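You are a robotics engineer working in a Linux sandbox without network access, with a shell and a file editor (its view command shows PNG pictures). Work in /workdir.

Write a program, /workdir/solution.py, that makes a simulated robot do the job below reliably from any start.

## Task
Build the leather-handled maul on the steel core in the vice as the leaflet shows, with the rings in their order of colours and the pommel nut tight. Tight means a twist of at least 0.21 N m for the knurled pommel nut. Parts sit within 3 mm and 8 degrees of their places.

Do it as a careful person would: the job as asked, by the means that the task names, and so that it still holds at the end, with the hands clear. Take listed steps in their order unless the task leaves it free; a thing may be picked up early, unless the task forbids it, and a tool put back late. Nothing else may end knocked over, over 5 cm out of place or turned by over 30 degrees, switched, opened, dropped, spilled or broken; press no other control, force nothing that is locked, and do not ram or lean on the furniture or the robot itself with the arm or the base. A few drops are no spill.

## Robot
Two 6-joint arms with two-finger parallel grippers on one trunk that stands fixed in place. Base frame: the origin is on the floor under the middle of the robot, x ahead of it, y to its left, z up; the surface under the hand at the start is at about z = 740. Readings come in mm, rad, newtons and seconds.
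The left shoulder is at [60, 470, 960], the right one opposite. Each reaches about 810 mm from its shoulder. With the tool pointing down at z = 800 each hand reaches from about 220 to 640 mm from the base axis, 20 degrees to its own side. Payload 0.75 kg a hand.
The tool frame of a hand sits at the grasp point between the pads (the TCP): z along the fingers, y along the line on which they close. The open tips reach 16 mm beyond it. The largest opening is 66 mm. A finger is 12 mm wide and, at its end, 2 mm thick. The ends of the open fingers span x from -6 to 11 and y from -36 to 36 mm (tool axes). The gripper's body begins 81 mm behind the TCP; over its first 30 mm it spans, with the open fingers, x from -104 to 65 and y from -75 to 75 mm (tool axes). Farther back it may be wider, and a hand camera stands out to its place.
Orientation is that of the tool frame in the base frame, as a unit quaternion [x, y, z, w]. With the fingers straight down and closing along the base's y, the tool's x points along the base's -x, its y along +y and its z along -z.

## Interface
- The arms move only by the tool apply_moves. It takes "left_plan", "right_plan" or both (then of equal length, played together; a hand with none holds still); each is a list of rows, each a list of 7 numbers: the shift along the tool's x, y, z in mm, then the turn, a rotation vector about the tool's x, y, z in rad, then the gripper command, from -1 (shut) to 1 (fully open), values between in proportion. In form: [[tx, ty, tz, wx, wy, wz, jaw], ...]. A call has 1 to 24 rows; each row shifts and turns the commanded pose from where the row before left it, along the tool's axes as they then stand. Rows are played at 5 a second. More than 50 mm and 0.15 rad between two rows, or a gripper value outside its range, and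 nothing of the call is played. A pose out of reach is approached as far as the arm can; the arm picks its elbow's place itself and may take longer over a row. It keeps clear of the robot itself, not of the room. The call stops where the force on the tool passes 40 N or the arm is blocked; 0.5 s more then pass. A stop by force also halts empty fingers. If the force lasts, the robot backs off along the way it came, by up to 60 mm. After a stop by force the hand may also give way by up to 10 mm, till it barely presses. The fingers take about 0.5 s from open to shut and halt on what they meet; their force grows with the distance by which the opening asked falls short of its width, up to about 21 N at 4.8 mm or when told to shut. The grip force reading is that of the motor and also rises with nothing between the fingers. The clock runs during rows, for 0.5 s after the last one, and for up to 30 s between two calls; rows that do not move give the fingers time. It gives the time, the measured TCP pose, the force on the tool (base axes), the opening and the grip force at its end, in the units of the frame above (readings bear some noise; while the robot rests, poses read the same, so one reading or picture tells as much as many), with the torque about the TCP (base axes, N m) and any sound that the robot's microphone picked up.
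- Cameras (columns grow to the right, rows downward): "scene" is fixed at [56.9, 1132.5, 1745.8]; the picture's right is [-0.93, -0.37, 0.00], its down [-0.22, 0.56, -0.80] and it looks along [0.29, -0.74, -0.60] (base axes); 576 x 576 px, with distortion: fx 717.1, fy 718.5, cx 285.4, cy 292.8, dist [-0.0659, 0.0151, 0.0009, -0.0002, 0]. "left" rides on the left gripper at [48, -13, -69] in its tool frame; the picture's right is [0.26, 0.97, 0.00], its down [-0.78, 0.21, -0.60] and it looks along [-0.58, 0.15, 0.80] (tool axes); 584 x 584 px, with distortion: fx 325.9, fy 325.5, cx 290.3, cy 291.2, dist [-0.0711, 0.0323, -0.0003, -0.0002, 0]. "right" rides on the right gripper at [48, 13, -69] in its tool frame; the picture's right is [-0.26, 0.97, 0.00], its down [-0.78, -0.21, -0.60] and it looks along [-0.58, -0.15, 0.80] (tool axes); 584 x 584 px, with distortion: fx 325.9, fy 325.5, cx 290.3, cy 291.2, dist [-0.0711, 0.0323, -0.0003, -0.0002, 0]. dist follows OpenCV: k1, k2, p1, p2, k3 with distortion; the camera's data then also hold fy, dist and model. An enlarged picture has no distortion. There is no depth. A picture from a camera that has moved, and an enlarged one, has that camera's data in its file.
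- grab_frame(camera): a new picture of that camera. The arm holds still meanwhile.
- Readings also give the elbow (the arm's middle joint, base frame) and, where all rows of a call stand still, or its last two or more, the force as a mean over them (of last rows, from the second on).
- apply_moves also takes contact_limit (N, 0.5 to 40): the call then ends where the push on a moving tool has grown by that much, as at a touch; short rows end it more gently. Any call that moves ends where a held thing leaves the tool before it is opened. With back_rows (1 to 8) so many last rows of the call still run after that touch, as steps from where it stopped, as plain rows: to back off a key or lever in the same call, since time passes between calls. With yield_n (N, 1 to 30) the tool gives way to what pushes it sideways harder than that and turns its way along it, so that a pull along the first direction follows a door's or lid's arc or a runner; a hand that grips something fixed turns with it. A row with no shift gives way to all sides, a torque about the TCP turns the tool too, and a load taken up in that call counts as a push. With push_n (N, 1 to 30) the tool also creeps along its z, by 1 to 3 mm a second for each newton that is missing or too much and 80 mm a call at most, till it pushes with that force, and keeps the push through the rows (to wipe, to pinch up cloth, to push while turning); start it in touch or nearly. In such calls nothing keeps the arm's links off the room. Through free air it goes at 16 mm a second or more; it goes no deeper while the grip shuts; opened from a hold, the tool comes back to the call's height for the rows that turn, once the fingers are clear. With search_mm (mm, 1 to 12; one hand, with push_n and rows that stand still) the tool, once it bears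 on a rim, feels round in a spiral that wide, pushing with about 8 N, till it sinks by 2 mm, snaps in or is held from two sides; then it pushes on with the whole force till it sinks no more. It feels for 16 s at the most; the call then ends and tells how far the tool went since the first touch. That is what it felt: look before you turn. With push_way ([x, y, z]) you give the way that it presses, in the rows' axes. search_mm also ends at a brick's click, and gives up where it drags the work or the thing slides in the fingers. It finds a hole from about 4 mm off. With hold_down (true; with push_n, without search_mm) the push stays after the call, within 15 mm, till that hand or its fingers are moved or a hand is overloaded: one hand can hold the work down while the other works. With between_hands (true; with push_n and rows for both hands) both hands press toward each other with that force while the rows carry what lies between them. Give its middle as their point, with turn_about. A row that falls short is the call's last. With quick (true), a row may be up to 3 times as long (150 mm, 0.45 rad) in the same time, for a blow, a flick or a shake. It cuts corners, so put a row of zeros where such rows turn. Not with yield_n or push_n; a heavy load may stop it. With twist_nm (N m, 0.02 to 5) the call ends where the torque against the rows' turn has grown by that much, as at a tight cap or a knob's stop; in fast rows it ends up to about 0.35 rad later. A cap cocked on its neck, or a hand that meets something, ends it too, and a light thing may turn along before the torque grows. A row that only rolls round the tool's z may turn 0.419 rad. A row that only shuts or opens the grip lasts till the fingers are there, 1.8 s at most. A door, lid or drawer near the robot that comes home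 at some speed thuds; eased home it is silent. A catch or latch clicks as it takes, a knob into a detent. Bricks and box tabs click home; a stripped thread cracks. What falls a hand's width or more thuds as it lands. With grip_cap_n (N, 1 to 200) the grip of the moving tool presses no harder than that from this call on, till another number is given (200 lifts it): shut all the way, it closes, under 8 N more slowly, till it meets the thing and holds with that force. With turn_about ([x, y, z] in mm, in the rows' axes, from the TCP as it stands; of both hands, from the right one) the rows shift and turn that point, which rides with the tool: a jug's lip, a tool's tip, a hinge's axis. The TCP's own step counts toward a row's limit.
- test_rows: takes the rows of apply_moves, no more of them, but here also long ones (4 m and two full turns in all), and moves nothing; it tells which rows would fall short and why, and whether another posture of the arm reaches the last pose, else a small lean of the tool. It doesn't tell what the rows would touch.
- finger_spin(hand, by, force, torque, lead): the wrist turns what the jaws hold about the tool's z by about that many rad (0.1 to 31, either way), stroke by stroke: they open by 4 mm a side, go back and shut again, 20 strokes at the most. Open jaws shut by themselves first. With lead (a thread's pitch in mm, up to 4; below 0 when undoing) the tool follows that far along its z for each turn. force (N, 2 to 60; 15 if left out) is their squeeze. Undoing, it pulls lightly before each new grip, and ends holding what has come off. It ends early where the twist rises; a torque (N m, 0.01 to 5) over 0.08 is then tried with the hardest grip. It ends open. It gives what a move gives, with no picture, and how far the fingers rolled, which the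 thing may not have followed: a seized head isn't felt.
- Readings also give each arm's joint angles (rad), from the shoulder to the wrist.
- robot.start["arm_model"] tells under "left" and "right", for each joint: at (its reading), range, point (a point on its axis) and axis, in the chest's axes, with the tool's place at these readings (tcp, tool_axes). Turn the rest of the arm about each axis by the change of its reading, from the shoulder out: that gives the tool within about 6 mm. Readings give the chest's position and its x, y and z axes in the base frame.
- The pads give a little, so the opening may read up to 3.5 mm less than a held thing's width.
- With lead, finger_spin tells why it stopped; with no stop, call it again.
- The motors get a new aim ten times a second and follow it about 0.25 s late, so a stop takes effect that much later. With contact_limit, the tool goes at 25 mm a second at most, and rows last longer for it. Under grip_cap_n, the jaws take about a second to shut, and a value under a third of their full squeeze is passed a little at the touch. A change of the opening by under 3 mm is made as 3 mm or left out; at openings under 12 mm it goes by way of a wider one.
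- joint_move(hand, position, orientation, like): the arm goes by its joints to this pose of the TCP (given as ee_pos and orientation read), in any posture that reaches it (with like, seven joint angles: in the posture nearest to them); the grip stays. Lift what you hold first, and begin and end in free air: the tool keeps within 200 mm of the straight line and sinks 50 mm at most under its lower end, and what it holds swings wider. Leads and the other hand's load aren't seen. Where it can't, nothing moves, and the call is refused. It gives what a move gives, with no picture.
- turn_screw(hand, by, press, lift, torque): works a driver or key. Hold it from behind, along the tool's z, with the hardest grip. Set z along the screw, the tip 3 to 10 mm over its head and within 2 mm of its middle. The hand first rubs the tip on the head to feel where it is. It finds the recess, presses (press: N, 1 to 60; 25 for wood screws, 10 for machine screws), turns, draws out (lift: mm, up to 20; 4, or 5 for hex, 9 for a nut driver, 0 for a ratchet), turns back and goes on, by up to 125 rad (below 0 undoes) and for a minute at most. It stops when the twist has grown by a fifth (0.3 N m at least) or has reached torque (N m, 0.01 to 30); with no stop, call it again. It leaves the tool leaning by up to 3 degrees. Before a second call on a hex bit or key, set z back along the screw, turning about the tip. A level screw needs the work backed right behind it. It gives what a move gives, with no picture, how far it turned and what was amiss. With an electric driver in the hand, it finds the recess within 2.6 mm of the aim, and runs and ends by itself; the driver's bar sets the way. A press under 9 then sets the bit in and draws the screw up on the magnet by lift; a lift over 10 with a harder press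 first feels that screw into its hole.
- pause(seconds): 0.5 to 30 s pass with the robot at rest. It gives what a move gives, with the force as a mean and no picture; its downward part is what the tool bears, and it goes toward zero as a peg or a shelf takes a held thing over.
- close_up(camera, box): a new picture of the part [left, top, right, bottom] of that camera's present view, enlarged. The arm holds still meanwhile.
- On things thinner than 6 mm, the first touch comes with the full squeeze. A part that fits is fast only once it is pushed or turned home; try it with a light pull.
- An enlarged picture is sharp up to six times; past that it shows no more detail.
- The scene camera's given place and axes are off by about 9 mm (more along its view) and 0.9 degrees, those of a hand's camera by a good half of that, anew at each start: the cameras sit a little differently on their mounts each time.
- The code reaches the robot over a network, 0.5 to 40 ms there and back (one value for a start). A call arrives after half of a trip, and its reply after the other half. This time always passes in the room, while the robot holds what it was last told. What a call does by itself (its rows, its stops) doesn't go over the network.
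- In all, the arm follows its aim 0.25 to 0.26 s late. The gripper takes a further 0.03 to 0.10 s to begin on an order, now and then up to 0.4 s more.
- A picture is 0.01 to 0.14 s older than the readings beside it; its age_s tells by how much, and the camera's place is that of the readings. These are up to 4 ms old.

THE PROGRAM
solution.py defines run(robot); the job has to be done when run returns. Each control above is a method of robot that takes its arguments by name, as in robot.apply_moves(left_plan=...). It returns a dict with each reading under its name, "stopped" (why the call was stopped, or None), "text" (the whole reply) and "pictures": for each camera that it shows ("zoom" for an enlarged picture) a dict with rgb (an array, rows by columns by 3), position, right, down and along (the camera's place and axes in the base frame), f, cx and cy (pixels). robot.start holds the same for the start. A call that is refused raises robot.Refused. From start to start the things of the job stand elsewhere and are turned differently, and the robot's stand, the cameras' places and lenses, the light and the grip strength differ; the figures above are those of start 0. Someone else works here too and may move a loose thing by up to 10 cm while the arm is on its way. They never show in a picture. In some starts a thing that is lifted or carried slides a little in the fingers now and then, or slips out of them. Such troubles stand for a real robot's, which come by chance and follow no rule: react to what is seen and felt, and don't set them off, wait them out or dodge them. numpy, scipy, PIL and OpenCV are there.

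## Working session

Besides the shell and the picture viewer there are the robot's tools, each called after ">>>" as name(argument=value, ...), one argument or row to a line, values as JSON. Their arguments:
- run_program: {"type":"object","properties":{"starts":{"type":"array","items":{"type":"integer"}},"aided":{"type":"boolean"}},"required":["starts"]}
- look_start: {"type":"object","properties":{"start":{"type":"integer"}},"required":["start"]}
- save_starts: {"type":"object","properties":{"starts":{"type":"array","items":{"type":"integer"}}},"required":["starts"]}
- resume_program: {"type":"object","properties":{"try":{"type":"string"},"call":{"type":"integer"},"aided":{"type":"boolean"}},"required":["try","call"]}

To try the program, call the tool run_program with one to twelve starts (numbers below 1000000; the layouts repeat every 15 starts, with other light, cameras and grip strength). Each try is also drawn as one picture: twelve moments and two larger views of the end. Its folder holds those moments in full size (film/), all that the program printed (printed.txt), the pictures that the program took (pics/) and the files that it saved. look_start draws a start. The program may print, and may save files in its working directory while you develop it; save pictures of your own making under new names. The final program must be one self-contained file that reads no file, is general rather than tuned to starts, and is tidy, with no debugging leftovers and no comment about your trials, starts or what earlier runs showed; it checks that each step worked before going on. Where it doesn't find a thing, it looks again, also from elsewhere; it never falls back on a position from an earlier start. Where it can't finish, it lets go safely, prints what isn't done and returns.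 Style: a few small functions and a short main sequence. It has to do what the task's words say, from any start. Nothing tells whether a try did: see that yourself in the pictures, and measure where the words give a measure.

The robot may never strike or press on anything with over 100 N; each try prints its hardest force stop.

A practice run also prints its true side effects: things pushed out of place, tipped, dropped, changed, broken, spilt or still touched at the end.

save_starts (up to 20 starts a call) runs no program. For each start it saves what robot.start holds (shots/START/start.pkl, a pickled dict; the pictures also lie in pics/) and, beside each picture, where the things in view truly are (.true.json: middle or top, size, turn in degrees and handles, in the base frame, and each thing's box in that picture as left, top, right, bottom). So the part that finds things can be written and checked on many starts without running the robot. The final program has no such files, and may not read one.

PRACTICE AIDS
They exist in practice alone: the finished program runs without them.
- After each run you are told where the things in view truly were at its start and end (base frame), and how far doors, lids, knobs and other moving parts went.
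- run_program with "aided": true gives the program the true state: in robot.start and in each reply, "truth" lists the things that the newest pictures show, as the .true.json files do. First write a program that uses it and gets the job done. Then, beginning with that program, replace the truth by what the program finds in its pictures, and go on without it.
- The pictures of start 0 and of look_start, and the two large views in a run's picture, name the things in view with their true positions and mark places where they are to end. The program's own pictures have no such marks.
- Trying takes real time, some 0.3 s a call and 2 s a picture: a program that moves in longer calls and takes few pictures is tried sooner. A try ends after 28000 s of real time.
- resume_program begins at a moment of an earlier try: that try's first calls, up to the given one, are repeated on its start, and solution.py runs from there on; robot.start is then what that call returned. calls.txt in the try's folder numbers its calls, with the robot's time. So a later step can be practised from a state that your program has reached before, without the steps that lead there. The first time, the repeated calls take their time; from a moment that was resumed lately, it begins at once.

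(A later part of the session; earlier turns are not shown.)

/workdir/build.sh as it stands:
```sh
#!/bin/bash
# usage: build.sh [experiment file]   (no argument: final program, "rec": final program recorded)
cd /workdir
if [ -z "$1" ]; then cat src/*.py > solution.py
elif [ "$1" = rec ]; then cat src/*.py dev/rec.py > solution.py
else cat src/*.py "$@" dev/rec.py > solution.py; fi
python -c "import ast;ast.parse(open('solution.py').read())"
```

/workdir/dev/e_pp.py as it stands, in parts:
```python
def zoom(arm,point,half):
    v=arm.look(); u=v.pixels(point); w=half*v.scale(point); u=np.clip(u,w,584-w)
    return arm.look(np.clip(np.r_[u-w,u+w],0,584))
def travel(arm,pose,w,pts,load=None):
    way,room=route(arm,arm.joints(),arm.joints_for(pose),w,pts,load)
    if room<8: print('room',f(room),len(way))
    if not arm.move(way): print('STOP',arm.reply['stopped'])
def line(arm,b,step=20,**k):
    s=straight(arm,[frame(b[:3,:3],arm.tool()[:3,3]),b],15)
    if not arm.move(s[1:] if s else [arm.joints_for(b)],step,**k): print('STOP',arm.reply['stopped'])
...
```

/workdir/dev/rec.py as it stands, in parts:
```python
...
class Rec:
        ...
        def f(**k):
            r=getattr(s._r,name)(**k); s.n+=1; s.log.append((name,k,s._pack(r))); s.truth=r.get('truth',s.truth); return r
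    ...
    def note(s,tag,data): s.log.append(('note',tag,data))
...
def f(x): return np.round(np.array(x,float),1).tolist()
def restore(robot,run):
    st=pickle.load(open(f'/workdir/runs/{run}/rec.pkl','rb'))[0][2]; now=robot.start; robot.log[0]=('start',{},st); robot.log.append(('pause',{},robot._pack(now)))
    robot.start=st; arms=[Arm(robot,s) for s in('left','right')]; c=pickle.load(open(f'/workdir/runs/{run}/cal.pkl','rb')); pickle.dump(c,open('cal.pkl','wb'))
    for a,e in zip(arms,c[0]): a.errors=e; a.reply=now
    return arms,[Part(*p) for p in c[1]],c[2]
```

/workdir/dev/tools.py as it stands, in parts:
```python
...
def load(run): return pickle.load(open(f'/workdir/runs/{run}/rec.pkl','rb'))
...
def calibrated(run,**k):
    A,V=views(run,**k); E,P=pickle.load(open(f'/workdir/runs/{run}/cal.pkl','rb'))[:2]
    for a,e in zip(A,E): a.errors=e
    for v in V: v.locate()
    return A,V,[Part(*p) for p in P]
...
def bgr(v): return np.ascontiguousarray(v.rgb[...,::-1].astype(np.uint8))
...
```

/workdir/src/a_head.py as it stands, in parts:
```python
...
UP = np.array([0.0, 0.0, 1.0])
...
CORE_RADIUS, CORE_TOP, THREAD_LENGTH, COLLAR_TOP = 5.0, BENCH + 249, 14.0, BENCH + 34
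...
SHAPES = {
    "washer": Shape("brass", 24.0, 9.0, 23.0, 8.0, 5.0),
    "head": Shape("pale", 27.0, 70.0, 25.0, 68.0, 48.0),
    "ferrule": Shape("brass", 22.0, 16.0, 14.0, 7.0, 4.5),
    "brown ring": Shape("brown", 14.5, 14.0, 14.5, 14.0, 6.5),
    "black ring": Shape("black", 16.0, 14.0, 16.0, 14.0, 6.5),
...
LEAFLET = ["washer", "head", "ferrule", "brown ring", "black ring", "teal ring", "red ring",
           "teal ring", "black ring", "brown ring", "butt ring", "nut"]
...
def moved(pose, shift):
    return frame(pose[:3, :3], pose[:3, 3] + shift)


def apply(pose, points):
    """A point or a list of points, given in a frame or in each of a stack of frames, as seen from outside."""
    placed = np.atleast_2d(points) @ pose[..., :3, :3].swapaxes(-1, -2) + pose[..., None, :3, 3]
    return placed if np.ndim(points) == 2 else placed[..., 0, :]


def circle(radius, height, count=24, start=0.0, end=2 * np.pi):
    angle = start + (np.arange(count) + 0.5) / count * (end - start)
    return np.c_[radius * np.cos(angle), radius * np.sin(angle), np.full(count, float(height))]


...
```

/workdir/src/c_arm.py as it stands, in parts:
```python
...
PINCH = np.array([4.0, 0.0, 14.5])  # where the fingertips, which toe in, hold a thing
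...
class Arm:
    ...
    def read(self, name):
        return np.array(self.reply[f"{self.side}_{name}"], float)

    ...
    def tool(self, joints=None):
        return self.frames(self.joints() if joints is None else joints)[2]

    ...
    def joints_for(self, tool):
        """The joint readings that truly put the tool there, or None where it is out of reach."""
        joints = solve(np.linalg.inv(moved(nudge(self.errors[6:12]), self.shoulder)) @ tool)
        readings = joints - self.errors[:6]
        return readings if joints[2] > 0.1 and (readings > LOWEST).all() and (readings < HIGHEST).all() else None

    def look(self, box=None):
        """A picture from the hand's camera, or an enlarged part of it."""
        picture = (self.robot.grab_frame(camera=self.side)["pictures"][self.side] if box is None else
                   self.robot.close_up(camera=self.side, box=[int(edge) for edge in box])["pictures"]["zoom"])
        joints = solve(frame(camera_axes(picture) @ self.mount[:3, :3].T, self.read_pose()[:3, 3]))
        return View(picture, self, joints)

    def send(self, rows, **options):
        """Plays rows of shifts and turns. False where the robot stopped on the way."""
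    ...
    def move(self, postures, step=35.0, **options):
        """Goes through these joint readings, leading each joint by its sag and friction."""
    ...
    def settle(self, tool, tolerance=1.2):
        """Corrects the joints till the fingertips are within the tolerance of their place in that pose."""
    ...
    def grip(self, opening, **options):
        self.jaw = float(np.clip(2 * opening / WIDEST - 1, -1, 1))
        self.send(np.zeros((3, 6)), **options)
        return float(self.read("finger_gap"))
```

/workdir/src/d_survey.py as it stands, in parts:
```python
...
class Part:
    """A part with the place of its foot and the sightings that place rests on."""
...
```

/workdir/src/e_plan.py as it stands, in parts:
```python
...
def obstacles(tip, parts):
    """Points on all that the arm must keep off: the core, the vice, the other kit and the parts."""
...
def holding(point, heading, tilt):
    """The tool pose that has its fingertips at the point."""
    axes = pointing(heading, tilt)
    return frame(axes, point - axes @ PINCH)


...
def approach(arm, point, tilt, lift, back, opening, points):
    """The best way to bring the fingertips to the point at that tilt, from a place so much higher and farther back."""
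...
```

```bash
cd /workdir && cat src/c_arm.py src/d_survey.py
```

```text
# ---------------------------------------------------------------- arms

UPPER_ARM, FOREARM, HAND = 305.9, 300.0, 200.0
LOWEST = np.array([-3.0, -1.5, 0.15, -2.9, 0.25, -2.9])
HIGHEST = np.array([3.0, 1.40, 2.8, 2.9, 2.17, 2.9])
# How far the readings may be off: six joints, the arm's foot (turn, shift) and its camera (turn, shift).
DOUBT = np.repeat([0.03, 0.06, 0.01, 6.0, 0.01, 4.0], 3)
WIDEST = 66.0
PINCH = np.array([4.0, 0.0, 14.5])  # where the fingertips, which toe in, hold a thing


def limb(roll, pitch, length):
    axes = turn(np.multiply.outer(roll, UP)) @ turn(np.multiply.outer(pitch, [0, 1, 0]))
    return frame(axes, axes[..., 2] * length)


def chain(joints):
    """The frames of elbow, wrist and tool as seen from the shoulder."""
    swing, lean, bend, twist, pitch, roll = joints.T
    elbow = limb(swing, lean, UPPER_ARM)
    wrist = elbow @ limb(0, bend, FOREARM)
    return elbow, wrist, wrist @ limb(twist, pitch, HAND) @ limb(roll, 0, 0)


def solve(tool):
    """The joints for a tool frame as seen from the shoulder; out of reach, the elbow is straight."""
    x, y, z = tool[:3, 3] - HAND * tool[:3, 2]
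    bend = np.arccos(np.clip((x * x + y * y + z * z - UPPER_ARM ** 2 - FOREARM ** 2) / (2 * UPPER_ARM * FOREARM), -1, 1))
    swing = np.arctan2(y, x)
    lean = np.arctan2(np.hypot(x, y), z) - np.arctan2(FOREARM * np.sin(bend), UPPER_ARM + FOREARM * np.cos(bend))
    rest = limb(swing, lean + bend, 0)[:3, :3].T @ tool[:3, :3]
    return np.array([swing, lean, bend, np.arctan2(rest[1, 2], rest[0, 2]), np.arccos(np.clip(rest[2, 2], -1, 1)),
                     np.arctan2(rest[2, 1], -rest[2, 0])])


def lead(joints, way):
    """How far the command must lie beyond these readings, for the sag and for friction that way."""
    out = np.hypot(*chain(joints)[1][:2, 3])
    return (np.array([0, -3.5 - 0.03 * out, -10, 0, -2, 0]) + way * np.array([4, 2.5 + 0.016 * out, 6, 3, 3, 3])) / 1000


def camera_axes(picture):
    return Rotation.from_matrix(np.c_[picture["right"], picture["down"], picture["along"]]).as_matrix()


class Arm:
    """One arm: where its readings say it is, where it truly is, and how to get it somewhere else."""

    def __init__(self, robot, side):
        self.robot, self.side, self.reply = robot, side, robot.start
        self.sign = 1 if side == "left" else -1
        self.shoulder = np.add(robot.start["chest position"], robot.start["arm_model"][side]["point"][1]).round()
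        self.errors, self.way, self.jaw = np.zeros(len(DOUBT)), np.zeros(6), 1.0
        self.mount = frame(self.read_pose()[:3, :3].T @ camera_axes(robot.start["pictures"][side]),
                           [48, -13 * self.sign, -69])

    def read(self, name):
        return np.array(self.reply[f"{self.side}_{name}"], float)

    def read_pose(self):
        return frame(Rotation.from_quat(self.read("orientation")).as_matrix(), self.read("ee_pos") - self.shoulder)

    def joints(self):
        return solve(self.read_pose())

    def frames(self, joints):
        """The true frames of elbow, wrist and tool at these joint readings."""
        foot = moved(nudge(self.errors[6:12]), self.shoulder)
        return [foot @ link for link in chain(joints + self.errors[:6])]

    def tool(self, joints=None):
        return self.frames(self.joints() if joints is None else joints)[2]

    def camera(self, joints):
        return self.tool(joints) @ self.mount @ nudge(self.errors[12:])

    def joints_for(self, tool):
        """The joint readings that truly put the tool there, or None where it is out of reach."""
        joints = solve(np.linalg.inv(moved(nudge(self.errors[6:12]), self.shoulder)) @ tool)
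        readings = joints - self.errors[:6]
        return readings if joints[2] > 0.1 and (readings > LOWEST).all() and (readings < HIGHEST).all() else None

    def look(self, box=None):
        """A picture from the hand's camera, or an enlarged part of it."""
        picture = (self.robot.grab_frame(camera=self.side)["pictures"][self.side] if box is None else
                   self.robot.close_up(camera=self.side, box=[int(edge) for edge in box])["pictures"]["zoom"])
        joints = solve(frame(camera_axes(picture) @ self.mount[:3, :3].T, self.read_pose()[:3, 3]))
        return View(picture, self, joints)

    def send(self, rows, **options):
        """Plays rows of shifts and turns. False where the robot stopped on the way."""
        for first in range(0, len(rows), 24):
            plan = [[*map(float, row), self.jaw] for row in rows[first:first + 24]]
            self.reply = self.robot.apply_moves(**{self.side + "_plan": plan}, **options)
            if self.reply["stopped"]:
                self.way = np.zeros(6)
                return False
        return True

    def move(self, postures, step=35.0, **options):
        """Goes through these joint readings, leading each joint by its sag and friction."""
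        before = self.joints()
        commands = [before + lead(before, self.way)]
        for posture in postures:
            self.way = np.where(abs(posture - before) > 0.002, np.sign(posture - before), self.way)
            goal = posture + lead(posture, self.way)
            change = abs(goal - commands[-1])
            count = int(max(change @ [700, 700, 500, 200, 200, 0] / step, change.sum() / 0.145)) + 1
            commands += list(np.linspace(commands[-1], goal, count + 1)[1:])
            before = posture
        poses = chain(np.array(commands + commands[-1:] * 3))[2]
        steps = np.linalg.inv(poses[:-1]) @ poses[1:]
        return self.send(np.c_[steps[:, :3, 3], Rotation.from_matrix(steps[:, :3, :3]).as_rotvec()], **options)

    def settle(self, tool, tolerance=1.2):
        """Corrects the joints till the fingertips are within the tolerance of their place in that pose."""
        posture = self.joints_for(tool)
        for _ in range(6):
            if posture is None or np.linalg.norm(apply(self.tool(), PINCH) - apply(tool, PINCH)) < tolerance:
                return
            joints = self.joints()
            self.move([np.where(abs(posture - joints) * [600, 600, 400, 100, 200, 50] > tolerance / 2, posture, joints)])

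    def grip(self, opening, **options):
        self.jaw = float(np.clip(2 * opening / WIDEST - 1, -1, 1))
        self.send(np.zeros((3, 6)), **options)
        return float(self.read("finger_gap"))


# ---------------------------------------------------------------- survey

# Postures of the left arm (mirrored for the right), high over the bench and unlike each other.
PARK = np.array([0.0, -0.5, 1.7, 0.0, 1.6, 0.0])
SURVEY = np.array([[-0.5, -0.6, 1.8, 0.0, 1.45, 0.0], [-1.0, 0.5, 1.0, -0.25, 2.05, -0.55],
                   [-1.35, 0.3, 1.2, 0.4, 1.3, -0.9], [-1.2, 0.7, 0.55, 0.0, 1.9, -0.5],
                   [-0.85, 0.8, 0.6, 0.65, 1.5, 2.0], [-0.45, 0.6, 0.6, 0.4, 2.05, 1.45],
                   [-0.2, 0.8, 0.55, -0.7, 2.0, -1.35], [0.0, 0.5, 1.1, -0.65, 1.3, -1.85],
                   [-0.25, 0.55, 0.95, -0.5, 1.45, 1.15], [0.55, -0.4, 1.75, -0.7, 1.85, 1.6]])


class Part:
    """A part with the place of its foot and the sightings that place rests on."""

    def __init__(self, kind, foot, sightings=()):
        self.kind, self.shape, self.foot, self.sightings = kind, SHAPES[kind], foot, list(sightings)


def foot_of(sighting):
    height = SHAPES[sighting.kind].height
    return sighting.view.on_plane(sighting.flat[None], BENCH + height)[0] - height * UP


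def gather(sightings, kind, gate):
    """The places where most pictures agree on a part of that kind, as many as the leaflet has."""
    pool, parts = [sighting for sighting in sightings if sighting.kind == kind], []
    while pool and len(parts) < LEAFLET.count(kind):
        feet = np.array([foot_of(sighting) for sighting in pool])
        near = np.linalg.norm(feet[:, None] - feet, axis=2) < gate
        group = near[(near @ [sighting.score - 0.3 for sighting in pool]).argmax()]
        parts.append(Part(kind, np.median(feet[group], axis=0), [s for s, inside in zip(pool, group) if inside]))
        pool = [s for s, foot in zip(pool, feet) if np.linalg.norm(foot - parts[-1].foot) > max(gate, 25)]
    return parts


def adjust(arms, parts, slack):
    """Fits the errors of both arms and the parts' places to all sightings; slack is in pixels."""
    pairs = [(number, sighting) for number, part in enumerate(parts) for sighting in part.sightings]
    numbers = np.array([number for number, _ in pairs])
    owners = np.array([arms.index(sighting.view.arm) for _, sighting in pairs])
    joints = np.array([sighting.view.joints for _, sighting in pairs])
    flats = np.array([sighting.flat for _, sighting in pairs])
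    weights = np.array([[60 if sighting.kind == "nut" else 326] for _, sighting in pairs])
    heights = [BENCH + part.shape.height for part in parts]

    def misses(values):
        cameras = np.zeros((len(pairs), 4, 4))
        for index, (arm, errors) in enumerate(zip(arms, values[:36].reshape(2, -1))):
            arm.errors = errors * DOUBT
            cameras[owners == index] = arm.camera(joints[owners == index])
        tops = np.c_[values[36:].reshape(-1, 2), heights][numbers]
        local = np.einsum("nij,ni->nj", cameras[:, :3, :3], tops - cameras[:, :3, 3])
        return np.r_[((local[:, :2] / local[:, 2:] - flats) * weights).ravel() / slack, values[:36] / 2]

    start = np.concatenate([arm.errors / DOUBT for arm in arms] + [part.foot[:2] for part in parts])
    values = least_squares(misses, start, loss="cauchy", x_scale="jac", max_nfev=25, ftol=1e-5).x
    left_over = misses(values)[:-36] * slack
    for part, place in zip(parts, values[36:].reshape(-1, 2)):
        part.foot = np.r_[place, BENCH]
    return np.linalg.norm(left_over.reshape(-1, 2), axis=1)


def calibrate(arms, views):
    """Finds the parts and the arms' errors together, beginning with the parts that are one of a kind."""
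    sightings = [sighting for view in views for sighting in find_parts(view)]
    for gate, slack, most in ((150, 20, 1), (60, 5, 1), (30, 2, 2), (12, 0.6, 2)):
        parts = [part for kind in SHAPES if LEAFLET.count(kind) <= most for part in gather(sightings, kind, gate)]
        misses = adjust(arms, parts, slack)
        for view in views:
            view.locate()
    return parts, misses


def tip_outline(side):
    """The outline of the core's threaded tip (x away from the camera), that far outside its true edge."""
    walls = [[0, way * (CORE_RADIUS + side), -depth] for way in (-1, 1) for depth in np.linspace(2, THREAD_LENGTH - 1, 10)]
    return np.r_[walls, circle(CORE_RADIUS - 0.6 + side, side / 2 - 0.3, 10, -1.2, 1.2),
                 circle(CORE_RADIUS + side / 2, -THREAD_LENGTH - side, 6, 2.2, 4.1)]


def core_score(views, outline, blur):
    def score(tips):
        sides = [max(0.8 / view.scale(tips[0]), blur) for view in views]
        return np.mean([view.contrast(facing(view, tips, outline(-side)), facing(view, tips, outline(side))).mean(1)
                        for view, side in zip(views, sides)], axis=0)
    return score


def find_core(views):
    """The middle of the core's top: over the green vice, where the edges of shaft and tip fit all pictures."""
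    def shaft(side):
        return np.array([[0, way * (CORE_RADIUS + side), -depth] for way in (-1, 1) for depth in range(4, 190, 8)])

    grid = np.stack(np.meshgrid(np.arange(250, 700, 4.0), np.arange(-400, 400, 4.0), BENCH + 20), -1)[:, :, 0]
    green = cv2.blur(np.nan_to_num([view.sample(view.colours()["green"], grid) for view in views]).mean(0), (21, 33))
    if green.max() < 0.08:
        raise Trouble("the vice is not in sight")
    tip = np.r_[grid[np.unravel_index(green.argmax(), green.shape)][:2], CORE_TOP]
    tip = best_near(core_score(views, shaft, 1.0), tip, [24, 24, 0], 1, 25)[0]
    return best_near(core_score(views, tip_outline, 0.3), tip, [2.5, 2.5, 4], 3)[0]


def survey(arms):
    for arm in arms[::-1]:
        arm.move([PARK])
    views = []
    for arm in arms:
        for posture in SURVEY:
            arm.move([posture * [arm.sign, 1, 1, arm.sign, 1, arm.sign]])
            views.append(arm.look())
        arm.move([PARK])
    return views
```

```bash
cd /workdir && cat src/e_plan.py dev/e_pp.py dev/rec.py base.py dev/tools.py
```

```text
# ---------------------------------------------------------------- planning

CRUISE = CORE_TOP + 45  # the lowest point of hand and load travels this high
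# Boxes as (x, y, z) from and to. A finger's y counts from its inner face.
FINGER_BOXES = np.array([[-5, 0, 6, 11, 6, 16], [-13, 0, -12, 15, 14, 6], [-25, 0, -40, 21, 25, -12],
                         [-31, 0, -80, 28, 28, -40]], float)
BODY_BOXES = np.array([[-38, -76, -110, 30, 76, -79], [18, -26, -97, 65, 26, -70], [-102, -23, -125, -78, 23, -93],
                       [-112, -23, -135, -38, 23, -106], [-42, -32, -230, 25, 32, -110]], float)
FOREARM_BOXES = np.array([[-32, -32, -330, 32, 32, 25]], float)
CORNERS = np.array([[x, y, z] for x in (0, 3) for y in (1, 4) for z in (2, 5)])


def obstacles(tip, parts):
    """Points on all that the arm must keep off: the core, the vice, the other kit and the parts."""
    foot = np.r_[tip[:2], BENCH]
    points = [foot + circle(CORE_RADIUS, height, 4) for height in np.linspace(40, tip[2] - BENCH, 14)]
    for x_from, x_to, y_from, y_to, height in ((-40, 40, -65, 65, 12), (-25, 25, -40, 40, 36), (-25, 25, -68, -62, 30),
                                               (-65, 145, -440, -362, 18)):
        xs, ys = (np.linspace(a, b, int((b - a) / 16) + 2) for a, b in ((x_from, x_to), (y_from, y_to)))
        points.append(foot + [[x, y, height] for x in xs for y in ys])
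    for part in parts:
        points += [part.foot + circle(part.shape.radius, height, 10) for height in np.arange(part.shape.height, 0, -20)]
    return np.concatenate(points)


def clearance(arm, postures, opening, points, load=None):
    """The least room that hand and forearm have from the points, the bench and the leaflets in these postures."""
    _, wrists, tools = arm.frames(np.array(postures))
    finger = FINGER_BOXES + np.tile([0, opening / 2, 0], 2)
    hand = np.r_[finger, finger[:, [0, 4, 2, 3, 1, 5]] * np.tile([1, -1, 1], 2), BODY_BOXES]
    if load is not None:
        hand = np.r_[hand, [np.r_[load.min(0), load.max(0)]]]
    corners = apply(tools, hand[:, CORNERS].reshape(-1, 3))
    room = min((695 + 0.4 * (corners[..., 2] - BENCH) - corners[..., 0]).min() + 12,
               apply(tools, BODY_BOXES[:, CORNERS].reshape(-1, 3))[..., 2].min() - BENCH)
    for poses, boxes in ((tools, hand), (wrists, FOREARM_BOXES)):
        local = apply(np.linalg.inv(poses), points).reshape(-1, 3)
        local = local[((local > boxes[:, :3].min(0) - 30) & (local < boxes[:, 3:].max(0) + 30)).all(1), None]
        room = min(room, np.maximum(boxes[:, :3] - local, local - boxes[:, 3:]).max(2).min(initial=30))
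    return room


def holding(point, heading, tilt):
    """The tool pose that has its fingertips at the point."""
    axes = pointing(heading, tilt)
    return frame(axes, point - axes @ PINCH)


def straight(arm, poses, step=25.0):
    """Postures along straight lines through poses of like orientation; None where the arm cannot follow."""
    path = [poses[0]]
    for start, end in zip(poses, poses[1:]):
        path += list(np.linspace(start, end, int(np.linalg.norm(end - start) / step) + 2)[1:])
    postures = []
    for pose in path:
        postures.append(arm.joints_for(pose))
        if postures[-1] is None or abs(postures[-1] - postures[-2:][0]).max() > 0.8:
            return None
    return postures


def raised(arm, posture, height):
    """A posture with the fingertips at that height, over this one or drawn in toward the shoulder."""
    tool = arm.tool(posture)
    inward, rise = unit((arm.shoulder - tool[:3, 3]) * [1, 1, 0]), max(0, height - apply(tool, PINCH)[2]) * UP
    above = (arm.joints_for(moved(tool, rise + pull * inward)) for pull in (0, 30, 60, 100))
    return next((joints for joints in above if joints is not None), posture - [0, 0.6, 0, 0, 0, 0])


def route(arm, start, goal, opening, points, load=None):
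    """The postures to pass for the shortest way with room to spare, or else the roomiest, and that room."""
    hang = 0 if load is None else np.linalg.norm(load - PINCH, axis=1).max()
    first, last = raised(arm, start, CRUISE + hang), raised(arm, goal, CRUISE + hang)
    best = [], -np.inf
    for stops in ([], [first], [last], [first, last], [first, PARK, last], [raised(arm, start, BENCH + 150), PARK, last]):
        way = [start, *stops, goal]
        postures = np.concatenate([np.linspace(a, b, int(abs(a - b) @ [35, 35, 25, 10, 10, 5]) + 2) for a, b in zip(way, way[1:])])
        room = min(clearance(arm, postures, opening, points, load), apply(arm.tool(postures), PINCH)[:, 2].min() - BENCH - 15)
        if room > best[1] + 3:
            best = way[1:], room
        if room > 22:
            break
    return best


Approach = namedtuple("Approach", "cost hover goal")


def approach(arm, point, tilt, lift, back, opening, points):
    """The best way to bring the fingertips to the point at that tilt, from a place so much higher and farther back."""
    radial, best = np.arctan2(*(point - arm.shoulder)[1::-1]), None
    for offset in np.radians(sorted(range(-120, 121, 12), key=abs)):
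        if best is not None and best.cost < abs(offset):
            break
        goal = holding(point, radial + offset, tilt)
        hover = moved(goal, lift * UP - back * goal[:3, 2])
        postures = straight(arm, [goal, hover])
        if postures is None:
            continue
        upward = np.linspace(postures[-1], raised(arm, postures[-1], CRUISE), 10)
        room = min(clearance(arm, postures, opening, points), clearance(arm, upward, opening, points))
        strain = np.maximum(0, np.r_[0.5 - np.min(postures, 0)[4], np.max(postures, 0)[1] - 1.3, 0.5 - np.min(postures, 0)[2]])
        cost = abs(offset) + max(0, 12 - room) ** 2 / 15 + 5 * strain.sum()
        if room > 1 and (best is None or cost < best.cost):
            best = Approach(cost, hover, goal)
    return best


def zoom(arm,point,half):
    v=arm.look(); u=v.pixels(point); w=half*v.scale(point); u=np.clip(u,w,584-w)
    return arm.look(np.clip(np.r_[u-w,u+w],0,584))
def travel(arm,pose,w,pts,load=None):
    way,room=route(arm,arm.joints(),arm.joints_for(pose),w,pts,load)
    if room<8: print('room',f(room),len(way))
    if not arm.move(way): print('STOP',arm.reply['stopped'])
def line(arm,b,step=20,**k):
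    s=straight(arm,[frame(b[:3,:3],arm.tool()[:3,3]),b],15)
    if not arm.move(s[1:] if s else [arm.joints_for(b)],step,**k): print('STOP',arm.reply['stopped'])
def run(robot):
    arms=[Arm(robot,s) for s in('left','right')]
    V=survey(arms); P,m=calibrate(arms,V); tip=find_core(V); print(np.percentile(m,[50,90]).round(2),f(tip))
    pickle.dump(([a.errors for a in arms],[(p.kind,p.foot) for p in P],tip),open('cal.pkl','wb'))
    stack=[]; z=COLLAR_TOP
    for k in LEAFLET[:11]:
        p=next(p for p in P if p.kind==k); P.remove(p); pts=obstacles(tip,P+stack); g=p.shape.hold; w=min(66,2*p.shape.radius+12); best=None
        for a in arms:
            for t in(20,30,40,46,50):
                x=approach(a,p.foot+g*UP,np.radians(t),35,45,w,pts)
                y=x and approach(a,np.r_[tip[:2],z+g+3],np.radians(t),tip[2]+17-z,0,w,obstacles(tip,P))
                if y and(best is None or x.cost+y.cost<best[0]): best=(x.cost+y.cost,a,t,x,y)
        _,a,t,x,y=best
        for o in arms:
            if o is not a and abs(o.joints()-PARK).max()>.1: o.move(route(o,o.joints(),PARK,66,obstacles(tip,P+stack+[p]))[0])
        a.grip(w); travel(a,x.hover,w,obstacles(tip,P+stack+[p]))
        robot.note('table',(robot.n+2,k,p.foot)); v=zoom(a,p.foot+p.shape.height*UP,45); top=centre_on_hole(v,p.foot+p.shape.height*UP); d=(top-p.foot)*[1,1,0]
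        goal=moved(x.goal,d); line(a,moved(goal,6*UP)); n=robot.n; a.settle(moved(goal,6*UP),2)
        line(a,goal); a.settle(goal,1.2); e1=apply(a.tool(),PINCH)-apply(goal,PINCH); n=robot.n-n
        gap=a.grip(0); T=a.tool(); foot=apply(np.linalg.inv(T),p.foot+d); foot[1]=0; axis=T[2,:3]
        msg=[k[:5],a.side[0],t,'d',f(d[:2]),'e',f(e1),n,'gap',f(gap-2*p.shape.radius)]
        if gap<10: print(*msg); return
        line(a,moved(goal,15*UP)); line(a,x.hover); robot.note('lift',(robot.n+2,k,foot,axis)); zoom(a,apply(a.tool(),foot+axis*p.shape.height/2),45)
        body=foot+np.r_[circle(p.shape.radius,0,8),circle(p.shape.radius,p.shape.height,8)]@np.array([np.cross([0,1,0],axis),[0,1,0],axis])
        travel(a,y.hover,gap,pts,body)
        robot.note('hover',(robot.n+2,k,foot,axis)); v=zoom(a,tip+(5+p.shape.height/2)*UP,35+p.shape.height/3)
        if a.read('finger_gap')<10: print(*msg,'LOST'); return
        seen,sc=best_near(core_score([v],tip_outline,.2),tip,[2,2,0],3)
        T=y.hover; above=moved(T,seen+4*UP-apply(T,foot)); line(a,above); a.settle(above,1.5); e1=apply(a.tool(),foot)-tip; t0=a.reply['clock']
        a.send(np.zeros((3,6)),push_n=5,search_mm=4,push_way=(-a.tool()[2,:3]).tolist()); e2=apply(a.tool(),foot)-tip
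        print(*msg,'| seen',f((seen-tip)[:2]),'at',f(e1),'in',f(e2),f(a.reply['clock']-t0),a.reply['stopped'] or '',end=' ')
        robot.note('on',(robot.n+2,k,foot,axis)); zoom(a,apply(a.tool(),foot+axis*p.shape.height/2),45)
        if e2[2]>-5: return
        T=a.tool(); end=moved(T,(z+1-apply(T,foot)[2])*UP); line(a,end,12); print('end',f(apply(a.tool(),foot)[2]-z))
        a.grip(w); line(a,moved(end,-45*end[:3,2]+10*UP)); robot.note('seat',(robot.n+1,k,z)); a.look()
        stack.append(Part(k,np.r_[tip[:2],z])); z+=p.shape.height

# ---- development only: record every call
import pickle
class Rec:
    def __init__(s,robot):
        s._r=robot; s.Refused=robot.Refused; s.start=robot.start; s.log=[('start',{},s._pack(robot.start))]; s.n=0; s.truth=robot.start.get('truth')
    def _pack(s,r):
        r=dict(r)
        r['pictures']={k:{**p,'rgb':cv2.imencode('.png',np.ascontiguousarray(p['rgb']))[1]} for k,p in (r.get('pictures') or {}).items()}
        return r
    def __getattr__(s,name):
        def f(**k):
            r=getattr(s._r,name)(**k); s.n+=1; s.log.append((name,k,s._pack(r))); s.truth=r.get('truth',s.truth); return r
        return f
    def note(s,tag,data): s.log.append(('note',tag,data))
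    def save(s): pickle.dump(s.log,open('rec.pkl','wb'))
_run=run
def run(robot):
    global REC
    REC=Rec(robot)
    try: _run(REC)
    finally: REC.save()
def f(x): return np.round(np.array(x,float),1).tolist()
def restore(robot,run):
    st=pickle.load(open(f'/workdir/runs/{run}/rec.pkl','rb'))[0][2]; now=robot.start; robot.log[0]=('start',{},st); robot.log.append(('pause',{},robot._pack(now)))
    robot.start=st; arms=[Arm(robot,s) for s in('left','right')]; c=pickle.load(open(f'/workdir/runs/{run}/cal.pkl','rb')); pickle.dump(c,open('cal.pkl','wb'))
    for a,e in zip(arms,c[0]): a.errors=e; a.reply=now
    return arms,[Part(*p) for p in c[1]],c[2]
import sys,pickle,glob,os,time
for _f in sorted(glob.glob('/workdir/src/*.py')): exec(compile(open(_f).read(),_f,'exec'))
np.set_printoptions(suppress=True,precision=2,linewidth=170)
exec(open('/workdir/dev/tools.py').read())
from mont import montage
from cores import things
class R0: start=pickle.load(open('/workdir/shots/0/start.pkl','rb'))
def unpack(r):
    r=dict(r); r['pictures']={k:{**p,'rgb':cv2.imdecode(p['rgb'],1)} for k,p in r['pictures'].items()}; return r
def load(run): return pickle.load(open(f'/workdir/runs/{run}/rec.pkl','rb'))
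def runs(n): return sorted((os.path.basename(r) for r in glob.glob(f'/workdir/runs/{int(n):03d}_*')),key=lambda r:int(r.split('start')[1].split('_')[0]))
def notes(run,tag=None): return [e[2] if tag else e[1:] for e in load(run) if e[0]=='note' and tag in(None,e[1])]
def views(run,first=0,last=10**9):
    L=[e for e in load(run) if e[0]!='note']
    class R:
        start=unpack(L[0][2])
        def grab_frame(**k): return unpack(cur)
        close_up=grab_frame
    arms={s:Arm(R,s) for s in('left','right')}; V=[]
    for i,(n,k,cur) in enumerate(L):
        if 'clock' in cur:
            for a in arms.values(): a.reply=cur
        if n in('grab_frame','close_up') and k['camera']!='scene' and first<=i<=last:
            v=arms[k['camera']].look(k.get('box')); v.call=i; v.truth=cur.get('truth'); v.reply=arms[k['camera']].reply; V.append(v)
    return list(arms.values()),V
def calibrated(run,**k):
    A,V=views(run,**k); E,P=pickle.load(open(f'/workdir/runs/{run}/cal.pkl','rb'))[:2]
    for a,e in zip(A,E): a.errors=e
    for v in V: v.locate()
    return A,V,[Part(*p) for p in P]
def kind(t):
    n=t['name']; s=int(t['size'][0])
    if 'handle' in n: return {29:'brown',32:'black',34:'teal',35:'red'}[s]+' ring'
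    return {'washer':'washer','head':'head','ferrule':'ferrule','ring':'butt ring','nut':'nut'}.get(n.split()[-1])
def align(P,Q):
    a,b=P.mean(0),Q.mean(0); z=((P-a)@[1,1j]).conj()@((Q-b)@[1,1j]); r=z/abs(z)
    f=lambda X:(lambda w:np.c_[w.real,w.imag]+b)(((np.atleast_2d(X)-a)@[1,1j])*r)
    return f,np.degrees(np.angle(r)),b-a
def bgr(v): return np.ascontiguousarray(v.rgb[...,::-1].astype(np.uint8))
def crop(v,P,half,size=200,pts=None):
    u=v.pixels(P); k=size/(2*half); M=np.array([[k,0,size/2-k*u[0]],[0,k,size/2-k*u[1]]]); im=cv2.warpAffine(bgr(v),M,(size,size),flags=cv2.INTER_CUBIC if k>1 else cv2.INTER_LINEAR)
    if pts is not None:
        for w in (v.pixels(pts)-u)*k+size/2: cv2.circle(im,(int(w[0]*16),int(w[1]*16)),10,(0,255,0),-1,cv2.LINE_AA,4)
    return im
def trace(run,side,first=0,last=10**9):
    L=[e for e in load(run) if e[0]!='note']
    class R: start=unpack(L[0][2])
    a=Arm(R,side); c0=a.joints()+lead(a.joints(),0); T=chain(c0)[2]; q0=a.joints()
    for i,(n,k,r) in enumerate(L):
        if n=='apply_moves' and side+'_plan' in k:
            for row in k[side+'_plan']: T=T@frame(turn(row[3:6]),row[:3])
            a.reply=r; q=a.joints(); c=solve(T)
            if r['stopped']: T=a.read_pose()
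            if first<=i<=last: print(i,len(k[side+'_plan']),'dc',((c-c0)*1e3).round().astype(int),'dq',((q-q0)*1e3).round().astype(int),'lag',((c-q)*1e3).round().astype(int),'F',a.read('ft_force').round())
            c0,q0=c,q
    print(q)
```

```bash
cd /workdir && ls runs/015_start4 && tail -8 runs/015_start4/calls.txt | cut -c1-200 && cat runs/015_start4/printed.txt | cut -c1-220 && ls runs/015_start4/film
```

```text
cal.pkl
calls.txt
film
film.png
pics
printed.txt
rec.pkl
solution.py
430 976.2 s apply_moves
431 981.3 s apply_moves
432 981.3 s grab_frame
433 981.4 s close_up
434 982.7 s apply_moves
435 983.8 s apply_moves
436 986.5 s apply_moves
437 986.5 s grab_frame
[0.17 0.35] [467.5, -124.5, 988.7]
room -1.0 2
washe r 50 d [1.7, 1.3] e [-0.2, 0.5, 0.1] 1 gap -0.7 | seen [0.0, 2.0] at [1.3, 2.1, 3.3] in [0.7, 1.3, -13.6] 5.5 stopped in row 3 (right hand): it sank and bears again, or is held from two sides; the commanded pose is
room -3.4 2
head r 50 d [1.9, 1.3] e [0.9, 0.2, 0.6] 6 gap -0.6 | seen [1.5, -0.2] at [1.8, 0.4, 3.1] in [2.0, 0.6, -39.6] 5.7 stopped in row 3 (right hand): it sank and bears again, or is held from two sides; the commanded pose is 
room -0.1 2
ferru r 50 d [1.5, 0.3] e [-0.1, 0.9, 0.4] 6 gap -0.5 | seen [0.1, 0.6] at [-0.5, 1.3, 3.9] in [0.5, 0.3, -74.4] 12.6  end 1.5
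room 5.2 2
brown r 40 d [1.0, 1.0] e [-0.3, 0.1, -0.1] 2 gap -1.7 | seen [1.3, 0.9] at [1.7, 0.4, 4.4] in [0.6, 0.2, -15.0] 7.5 stopped in row 3 (right hand): it sank and bears again, or is held from two sides; the commanded pose i
room 5.1 2
black l 50 d [0.8, 0.8] e [-0.1, -0.1, 0.2] 6 gap -1.3 | seen [0.2, 0.6] at [1.0, -0.2, 4.1] in [1.3, -1.6, -10.5] 5.0 stopped in row 3 (left hand): it sank and bears again, or is held from two sides; the commanded pose 
room 6.0 2
teal  r 30 d [0.3, 1.1] e [0.6, 0.9, 0.9] 8 gap -1.2 | seen [0.4, 1.0] at [1.6, 1.8, 4.3] in [0.5, 0.7, -54.9] 13.7  end 0.3
red r r 20 d [0.4, 1.0] e [-0.4, -0.8, -0.6] 3 gap -1.7 | seen [-1.8, 0.0] at [-2.4, 0.7, 4.8] in [0.2, 0.6, -58.4] 12.5  end 0.2
room 7.9 2
teal  r 30 d [1.0, 0.9] e [0.6, -0.4, -0.1] 1 gap -1.2 | seen [0.3, 0.9] at [0.7, 1.2, 2.8] in [0.6, 1.2, -14.1] 4.3 stopped in row 3 (right hand): it sank and bears again, or is held from two sides; the commanded pose i
room 5.0 2
black r 40 d [1.2, 0.1] e [-0.4, -0.2, -0.6] 4 gap -1.6 | seen [1.4, 1.4] at [2.5, 1.8, 4.7] in [1.8, 1.2, -14.1] 4.9 stopped in row 3 (right hand): it sank and bears again, or is held from two sides; the commanded pose 
room 5.0 2
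brown r 40 d [-0.3, 1.8] e [0.6, -0.6, 0.0] 10 gap -1.7 | seen [1.1, 1.4] at [0.5, 0.9, 3.8] in [1.2, 1.9, -7.1] 8.2 stopped in row 3 (right hand): it sank and bears again, or is held from two sides; the commanded pose i
butt  r 20 d [0.5, 1.0] e [2.0, 1.7, 2.9] 8 gap -1.2 | seen [0.0, 0.8] at [0.7, -0.1, 4.6] in [0.7, 1.2, -21.9] 5.1 stopped in row 3 (right hand): it sank and bears again, or is held from two sides; the commanded pose is
00_0s.png
01_42s.png
02_68s.png
03_107s.png
04_164s.png
05_244s.png
06_306s.png
07_434s.png
08_609s.png
09_796s.png
10_884s.png
11_987s.png
```

View /workdir/start0/pics/000_scene.png

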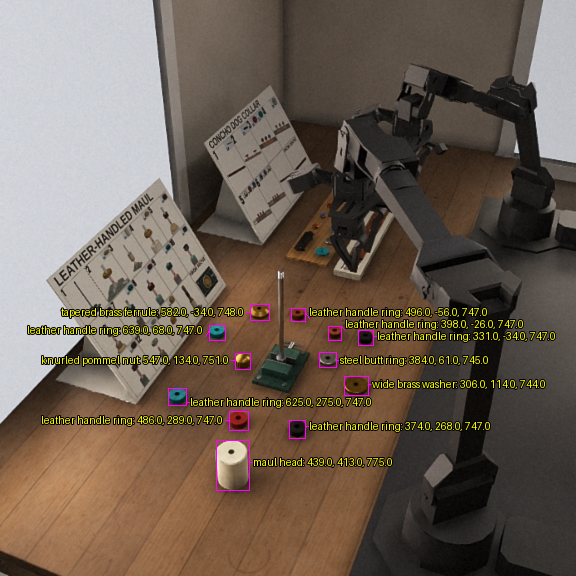

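View /workdir/runs/015_start4/film.png

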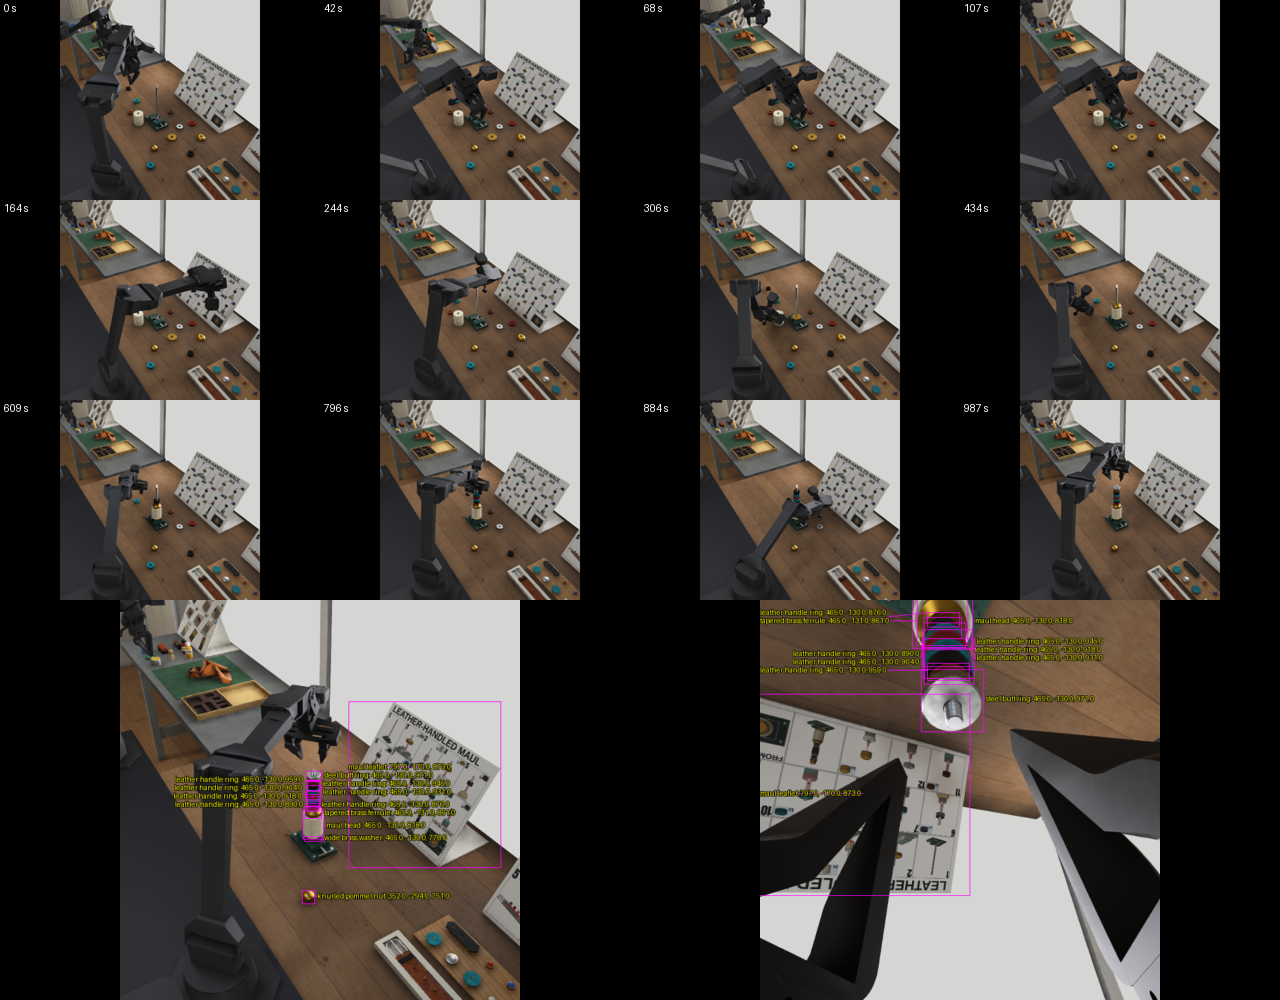

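```bash
cd /workdir && sed -n '1,9p' dev/e_pp.py > dev/helpers.py && cat > dev/e_nut1.py <<'EOF'
def nut(robot,a):
    a.look(); t=[t for t in robot.truth if 'nut' in t['name']]
    return (t[0]['centre'],t[0].get('yaw'),t[0].get('tilt')) if t else None
def run(robot):
    arms,P,tip=restore(robot,'015_start4'); a=arms[1]; a.jaw=.5
    p=next(p for p in P if p.kind=='nut'); stack=[]; z=COLLAR_TOP
    for k in LEAFLET[:11]: stack.append(Part(k,np.r_[tip[:2],z])); z+=SHAPES[k].height
    pts=obstacles(tip,stack); t=np.radians(28); g=9; w=44
    x=approach(a,p.foot+g*UP,t,35,45,w,pts); y=approach(a,np.r_[tip[:2],tip[2]+g],t,17,0,w,obstacles(tip-20*UP,[]))
    a.grip(w); travel(a,x.hover,w,obstacles(tip,stack+[p]))
    robot.note('table',(robot.n+2,'nut',p.foot)); v=zoom(a,p.foot+12*UP,45)
    goal=moved(x.goal,[1,1,0]); line(a,moved(goal,6*UP)); a.settle(moved(goal,6*UP),2); line(a,goal); a.settle(goal,1.2)
    gap=a.grip(0); T=a.tool(); foot=apply(np.linalg.inv(T),p.foot+[1,1,0]); foot[1]=0; axis=T[2,:3]; print('gap',gap,f(foot),a.read('grip_force'))
    line(a,moved(goal,15*UP)); line(a,x.hover); robot.note('lift',(robot.n+2,'nut',foot,axis)); zoom(a,apply(a.tool(),foot+axis*12),45)
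    travel(a,y.hover,gap,pts,foot+circle(15,0,8))
    robot.note('hover',(robot.n+2,'nut',foot,axis)); v=zoom(a,tip+16*UP,42); print(nut(robot,a),f(apply(a.tool(),foot)),f(tip))
    T=y.hover; above=moved(T,tip+[.5,1,4]-apply(T,foot)); line(a,above); a.settle(above,1.5); print(robot.n,nut(robot,a),f(apply(a.tool(),foot)-tip))
    a.send(np.zeros((3,6)),push_n=5,search_mm=4,push_way=(-a.tool()[2,:3]).tolist()); print(a.reply['text'][:60], a.reply['stopped'],a.reply.get('the right tool went since the first touch'))
    print(robot.n,nut(robot,a),f(apply(a.tool(),foot)-tip),a.read('ft_force'),a.read('moment'))
    robot.note('on',(robot.n+2,'nut',foot,axis)); zoom(a,tip+8*UP,35)
    print([t for t in robot.truth if 'nut' in t['name'] or 'core' in t['name']])
EOF
./build.sh dev/helpers.py dev/e_nut1.py
```

```text
(no output)
```

>>> resume_program(
  try="015_start4",
  call=437,
  aided=true,
)

```text
start 4: the program ran to its end; ended at 1043 s after 27 calls; force stops 0; side effects: maul nut is still touched; picture: runs/017_start4/film.png
truly, at the start (base frame, mm): wide brass washer middle [471.0, -274.0, 744.0], turned 51.0 degrees; maul head middle [378.0, -83.0, 775.0], turned -91.0 degrees; tapered brass ferrule middle [598.0, -354.0, 748.0], turned 166.0 degrees; leather handle ring middle [374.0, 11.0, 747.0], turned 60.0 degrees; leather handle ring middle [471.0, 238.0, 747.0], turned 162.0 degrees; leather handle ring middle [285.0, -374.0, 747.0], turned 52.0 degrees; leather handle ring middle [623.0, -247.0, 747.0], turned -59.0 degrees; leather handle ring middle [455.0, 90.0, 747.0], turned -97.0 degrees; leather handle ring middle [486.0, -413.0, 747.0], turned 111.0 degrees; leather handle ring middle [576.0, -103.0, 747.0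], turned -98.0 degrees; steel butt ring middle [549.0, -231.0, 745.0], turned -39.0 degrees; knurled pommel nut middle [352.0, -294.0, 751.0], turned 48.0 degrees
truly, at the end (base frame, mm): wide brass washer middle [465.0, -130.0, 778.0], turned 96.0 degrees; maul head middle [465.0, -130.0, 818.0], turned -112.0 degrees; tapered brass ferrule middle [465.0, -131.0, 861.0], turned -159.0 degrees; leather handle ring middle [465.0, -130.0, 876.0], turned 61.0 degrees; leather handle ring middle [465.0, -130.0, 890.0], turned 145.0 degrees; leather handle ring middle [465.0, -130.0, 931.0], turned 109.0 degrees; leather handle ring middle [465.0, -130.0, 918.0], turned -41.0 degrees; leather handle ring middle [465.0, -130.0, 904.0], turned -126.0 degrees; leather handle ring middle [465.0, -130.0, 945.0], turned 178.0 degrees; leather handle ring middle [465.0, -130.0, 959.0], turned -152.0 degrees; steel butt ring middle [465.0, -130.0, 971.0], turned -26.0 degrees; knurled pommel nut middle [465.0, -130.0, 997.0], turned 107.0 degrees; maul leaflet middle [797.0, -170.0, 873.0], turned -90.0 degrees
gap 29.3 [9.1, 0.0, 23.1] 33.4
room -5.0 2
([459.0, -131.0, 1010.0], 105.0, 1) [462.4, -124.4, 999.1] [467.5, -124.5, 988.7]
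22 ([466.0, -130.0, 1003.0], 104.0, 1) [1.3, 1.6, 3.6]
clock: 1042.8
left_ee_pos: [258.1, 471.5, 1148.7]
left_orien None [0.1, 0.3, -0.6]
24 ([465.0, -130.0, 997.0], 107.0, 0) [1.2, 1.4, -3.0] [ 0.4 -2.8  3. ] [ 0.17 -0.04  0.  ]
[{'name': 'knurled pommel nut', 'centre': [465.0, -130.0, 997.0], 'size': [30.0, 30.0, 23.0], 'yaw': 107.0, 'tilt': 0, 'foot_top_z': [986.0, 1009.0]}]
```

```bash
cd /workdir && cat runs/017_start4/calls.txt | tail -4 && cat > /tmp/m.py <<'EOF'
from base import *
A,V,P=calibrated('017_start4')
Z=[v for v in V if v.focal[0]>400]
cv2.imwrite('v/m.png',np.hstack([cv2.resize(bgr(v),(380,380)) for v in Z]))
EOF
python - < /tmp/m.py
```

```text
461 1042.8 s apply_moves
462 1042.8 s grab_frame
463 1042.8 s grab_frame
464 1042.9 s close_up
```

View /workdir/v/m.png

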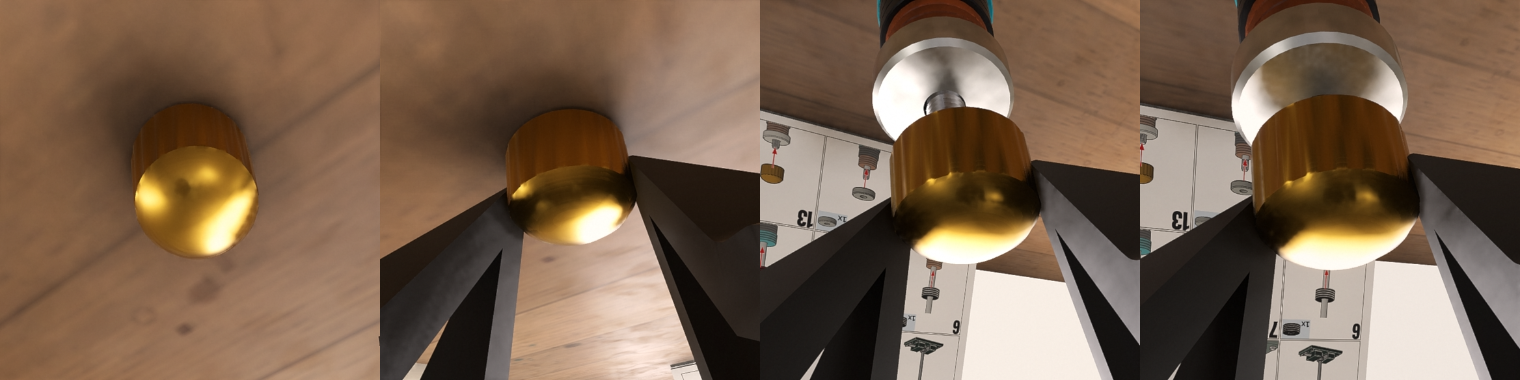

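```bash
cd /workdir && cat >> dev/helpers.py <<'EOF'
def nut(robot,a):
    a.look(); t=[t for t in robot.truth if 'nut' in t['name']]
    return (t[0]['foot_top_z'][0],t[0]['centre'][:2],t[0].get('yaw'),t[0].get('tilt')) if t else None
EOF
cat > dev/e_nut2.py <<'EOF'
def run(robot):
    arms,P,tip=restore(robot,'017_start4'); a=arms[1]; a.jaw=-1
    t=np.radians(28); c=apply(a.tool(),PINCH); radial=np.arctan2(*(c-a.shoulder)[1::-1]); h=np.arctan2(*a.tool()[1::-1,2]); print(f(c),np.degrees([radial,h]))
    def arc(h0,h1,z0,z1):
        return [a.joints_for(holding(np.r_[c[:2],z],hh,t)) for hh,z in zip(np.linspace(h0,h1,9)[1:],np.linspace(z0,z1,9)[1:])]
    H=np.radians(55); z=c[2]
    for i in range(12):
        a.move(arc(h,radial-H,z,z-1)); h=radial-H
        print(i,robot.n,nut(robot,a),f(apply(a.tool(),PINCH)-c),f(a.read('ft_force')),a.read('moment'),a.reply['stopped'])
        z=apply(a.tool(),PINCH)[2]
        a.grip(42); a.move(arc(h,radial+H,z,z)); h=radial+H; a.settle(holding(np.r_[c[:2],z],h,t),1.5); e=apply(a.tool(),PINCH)-c; g=a.grip(0)
        print('   ',nut(robot,a),f(e),g,f(a.read('ft_force')),a.read('moment'))
EOF
./build.sh dev/helpers.py dev/e_nut2.py; python - <<'EOF'
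import pickle
L=pickle.load(open('/workdir/runs/017_start4/rec.pkl','rb'));print([e[0] for e in L[:3]], L[0][2]['clock'])
EOF
```

```text
['start', 'pause', 'apply_moves'] 0.0
```

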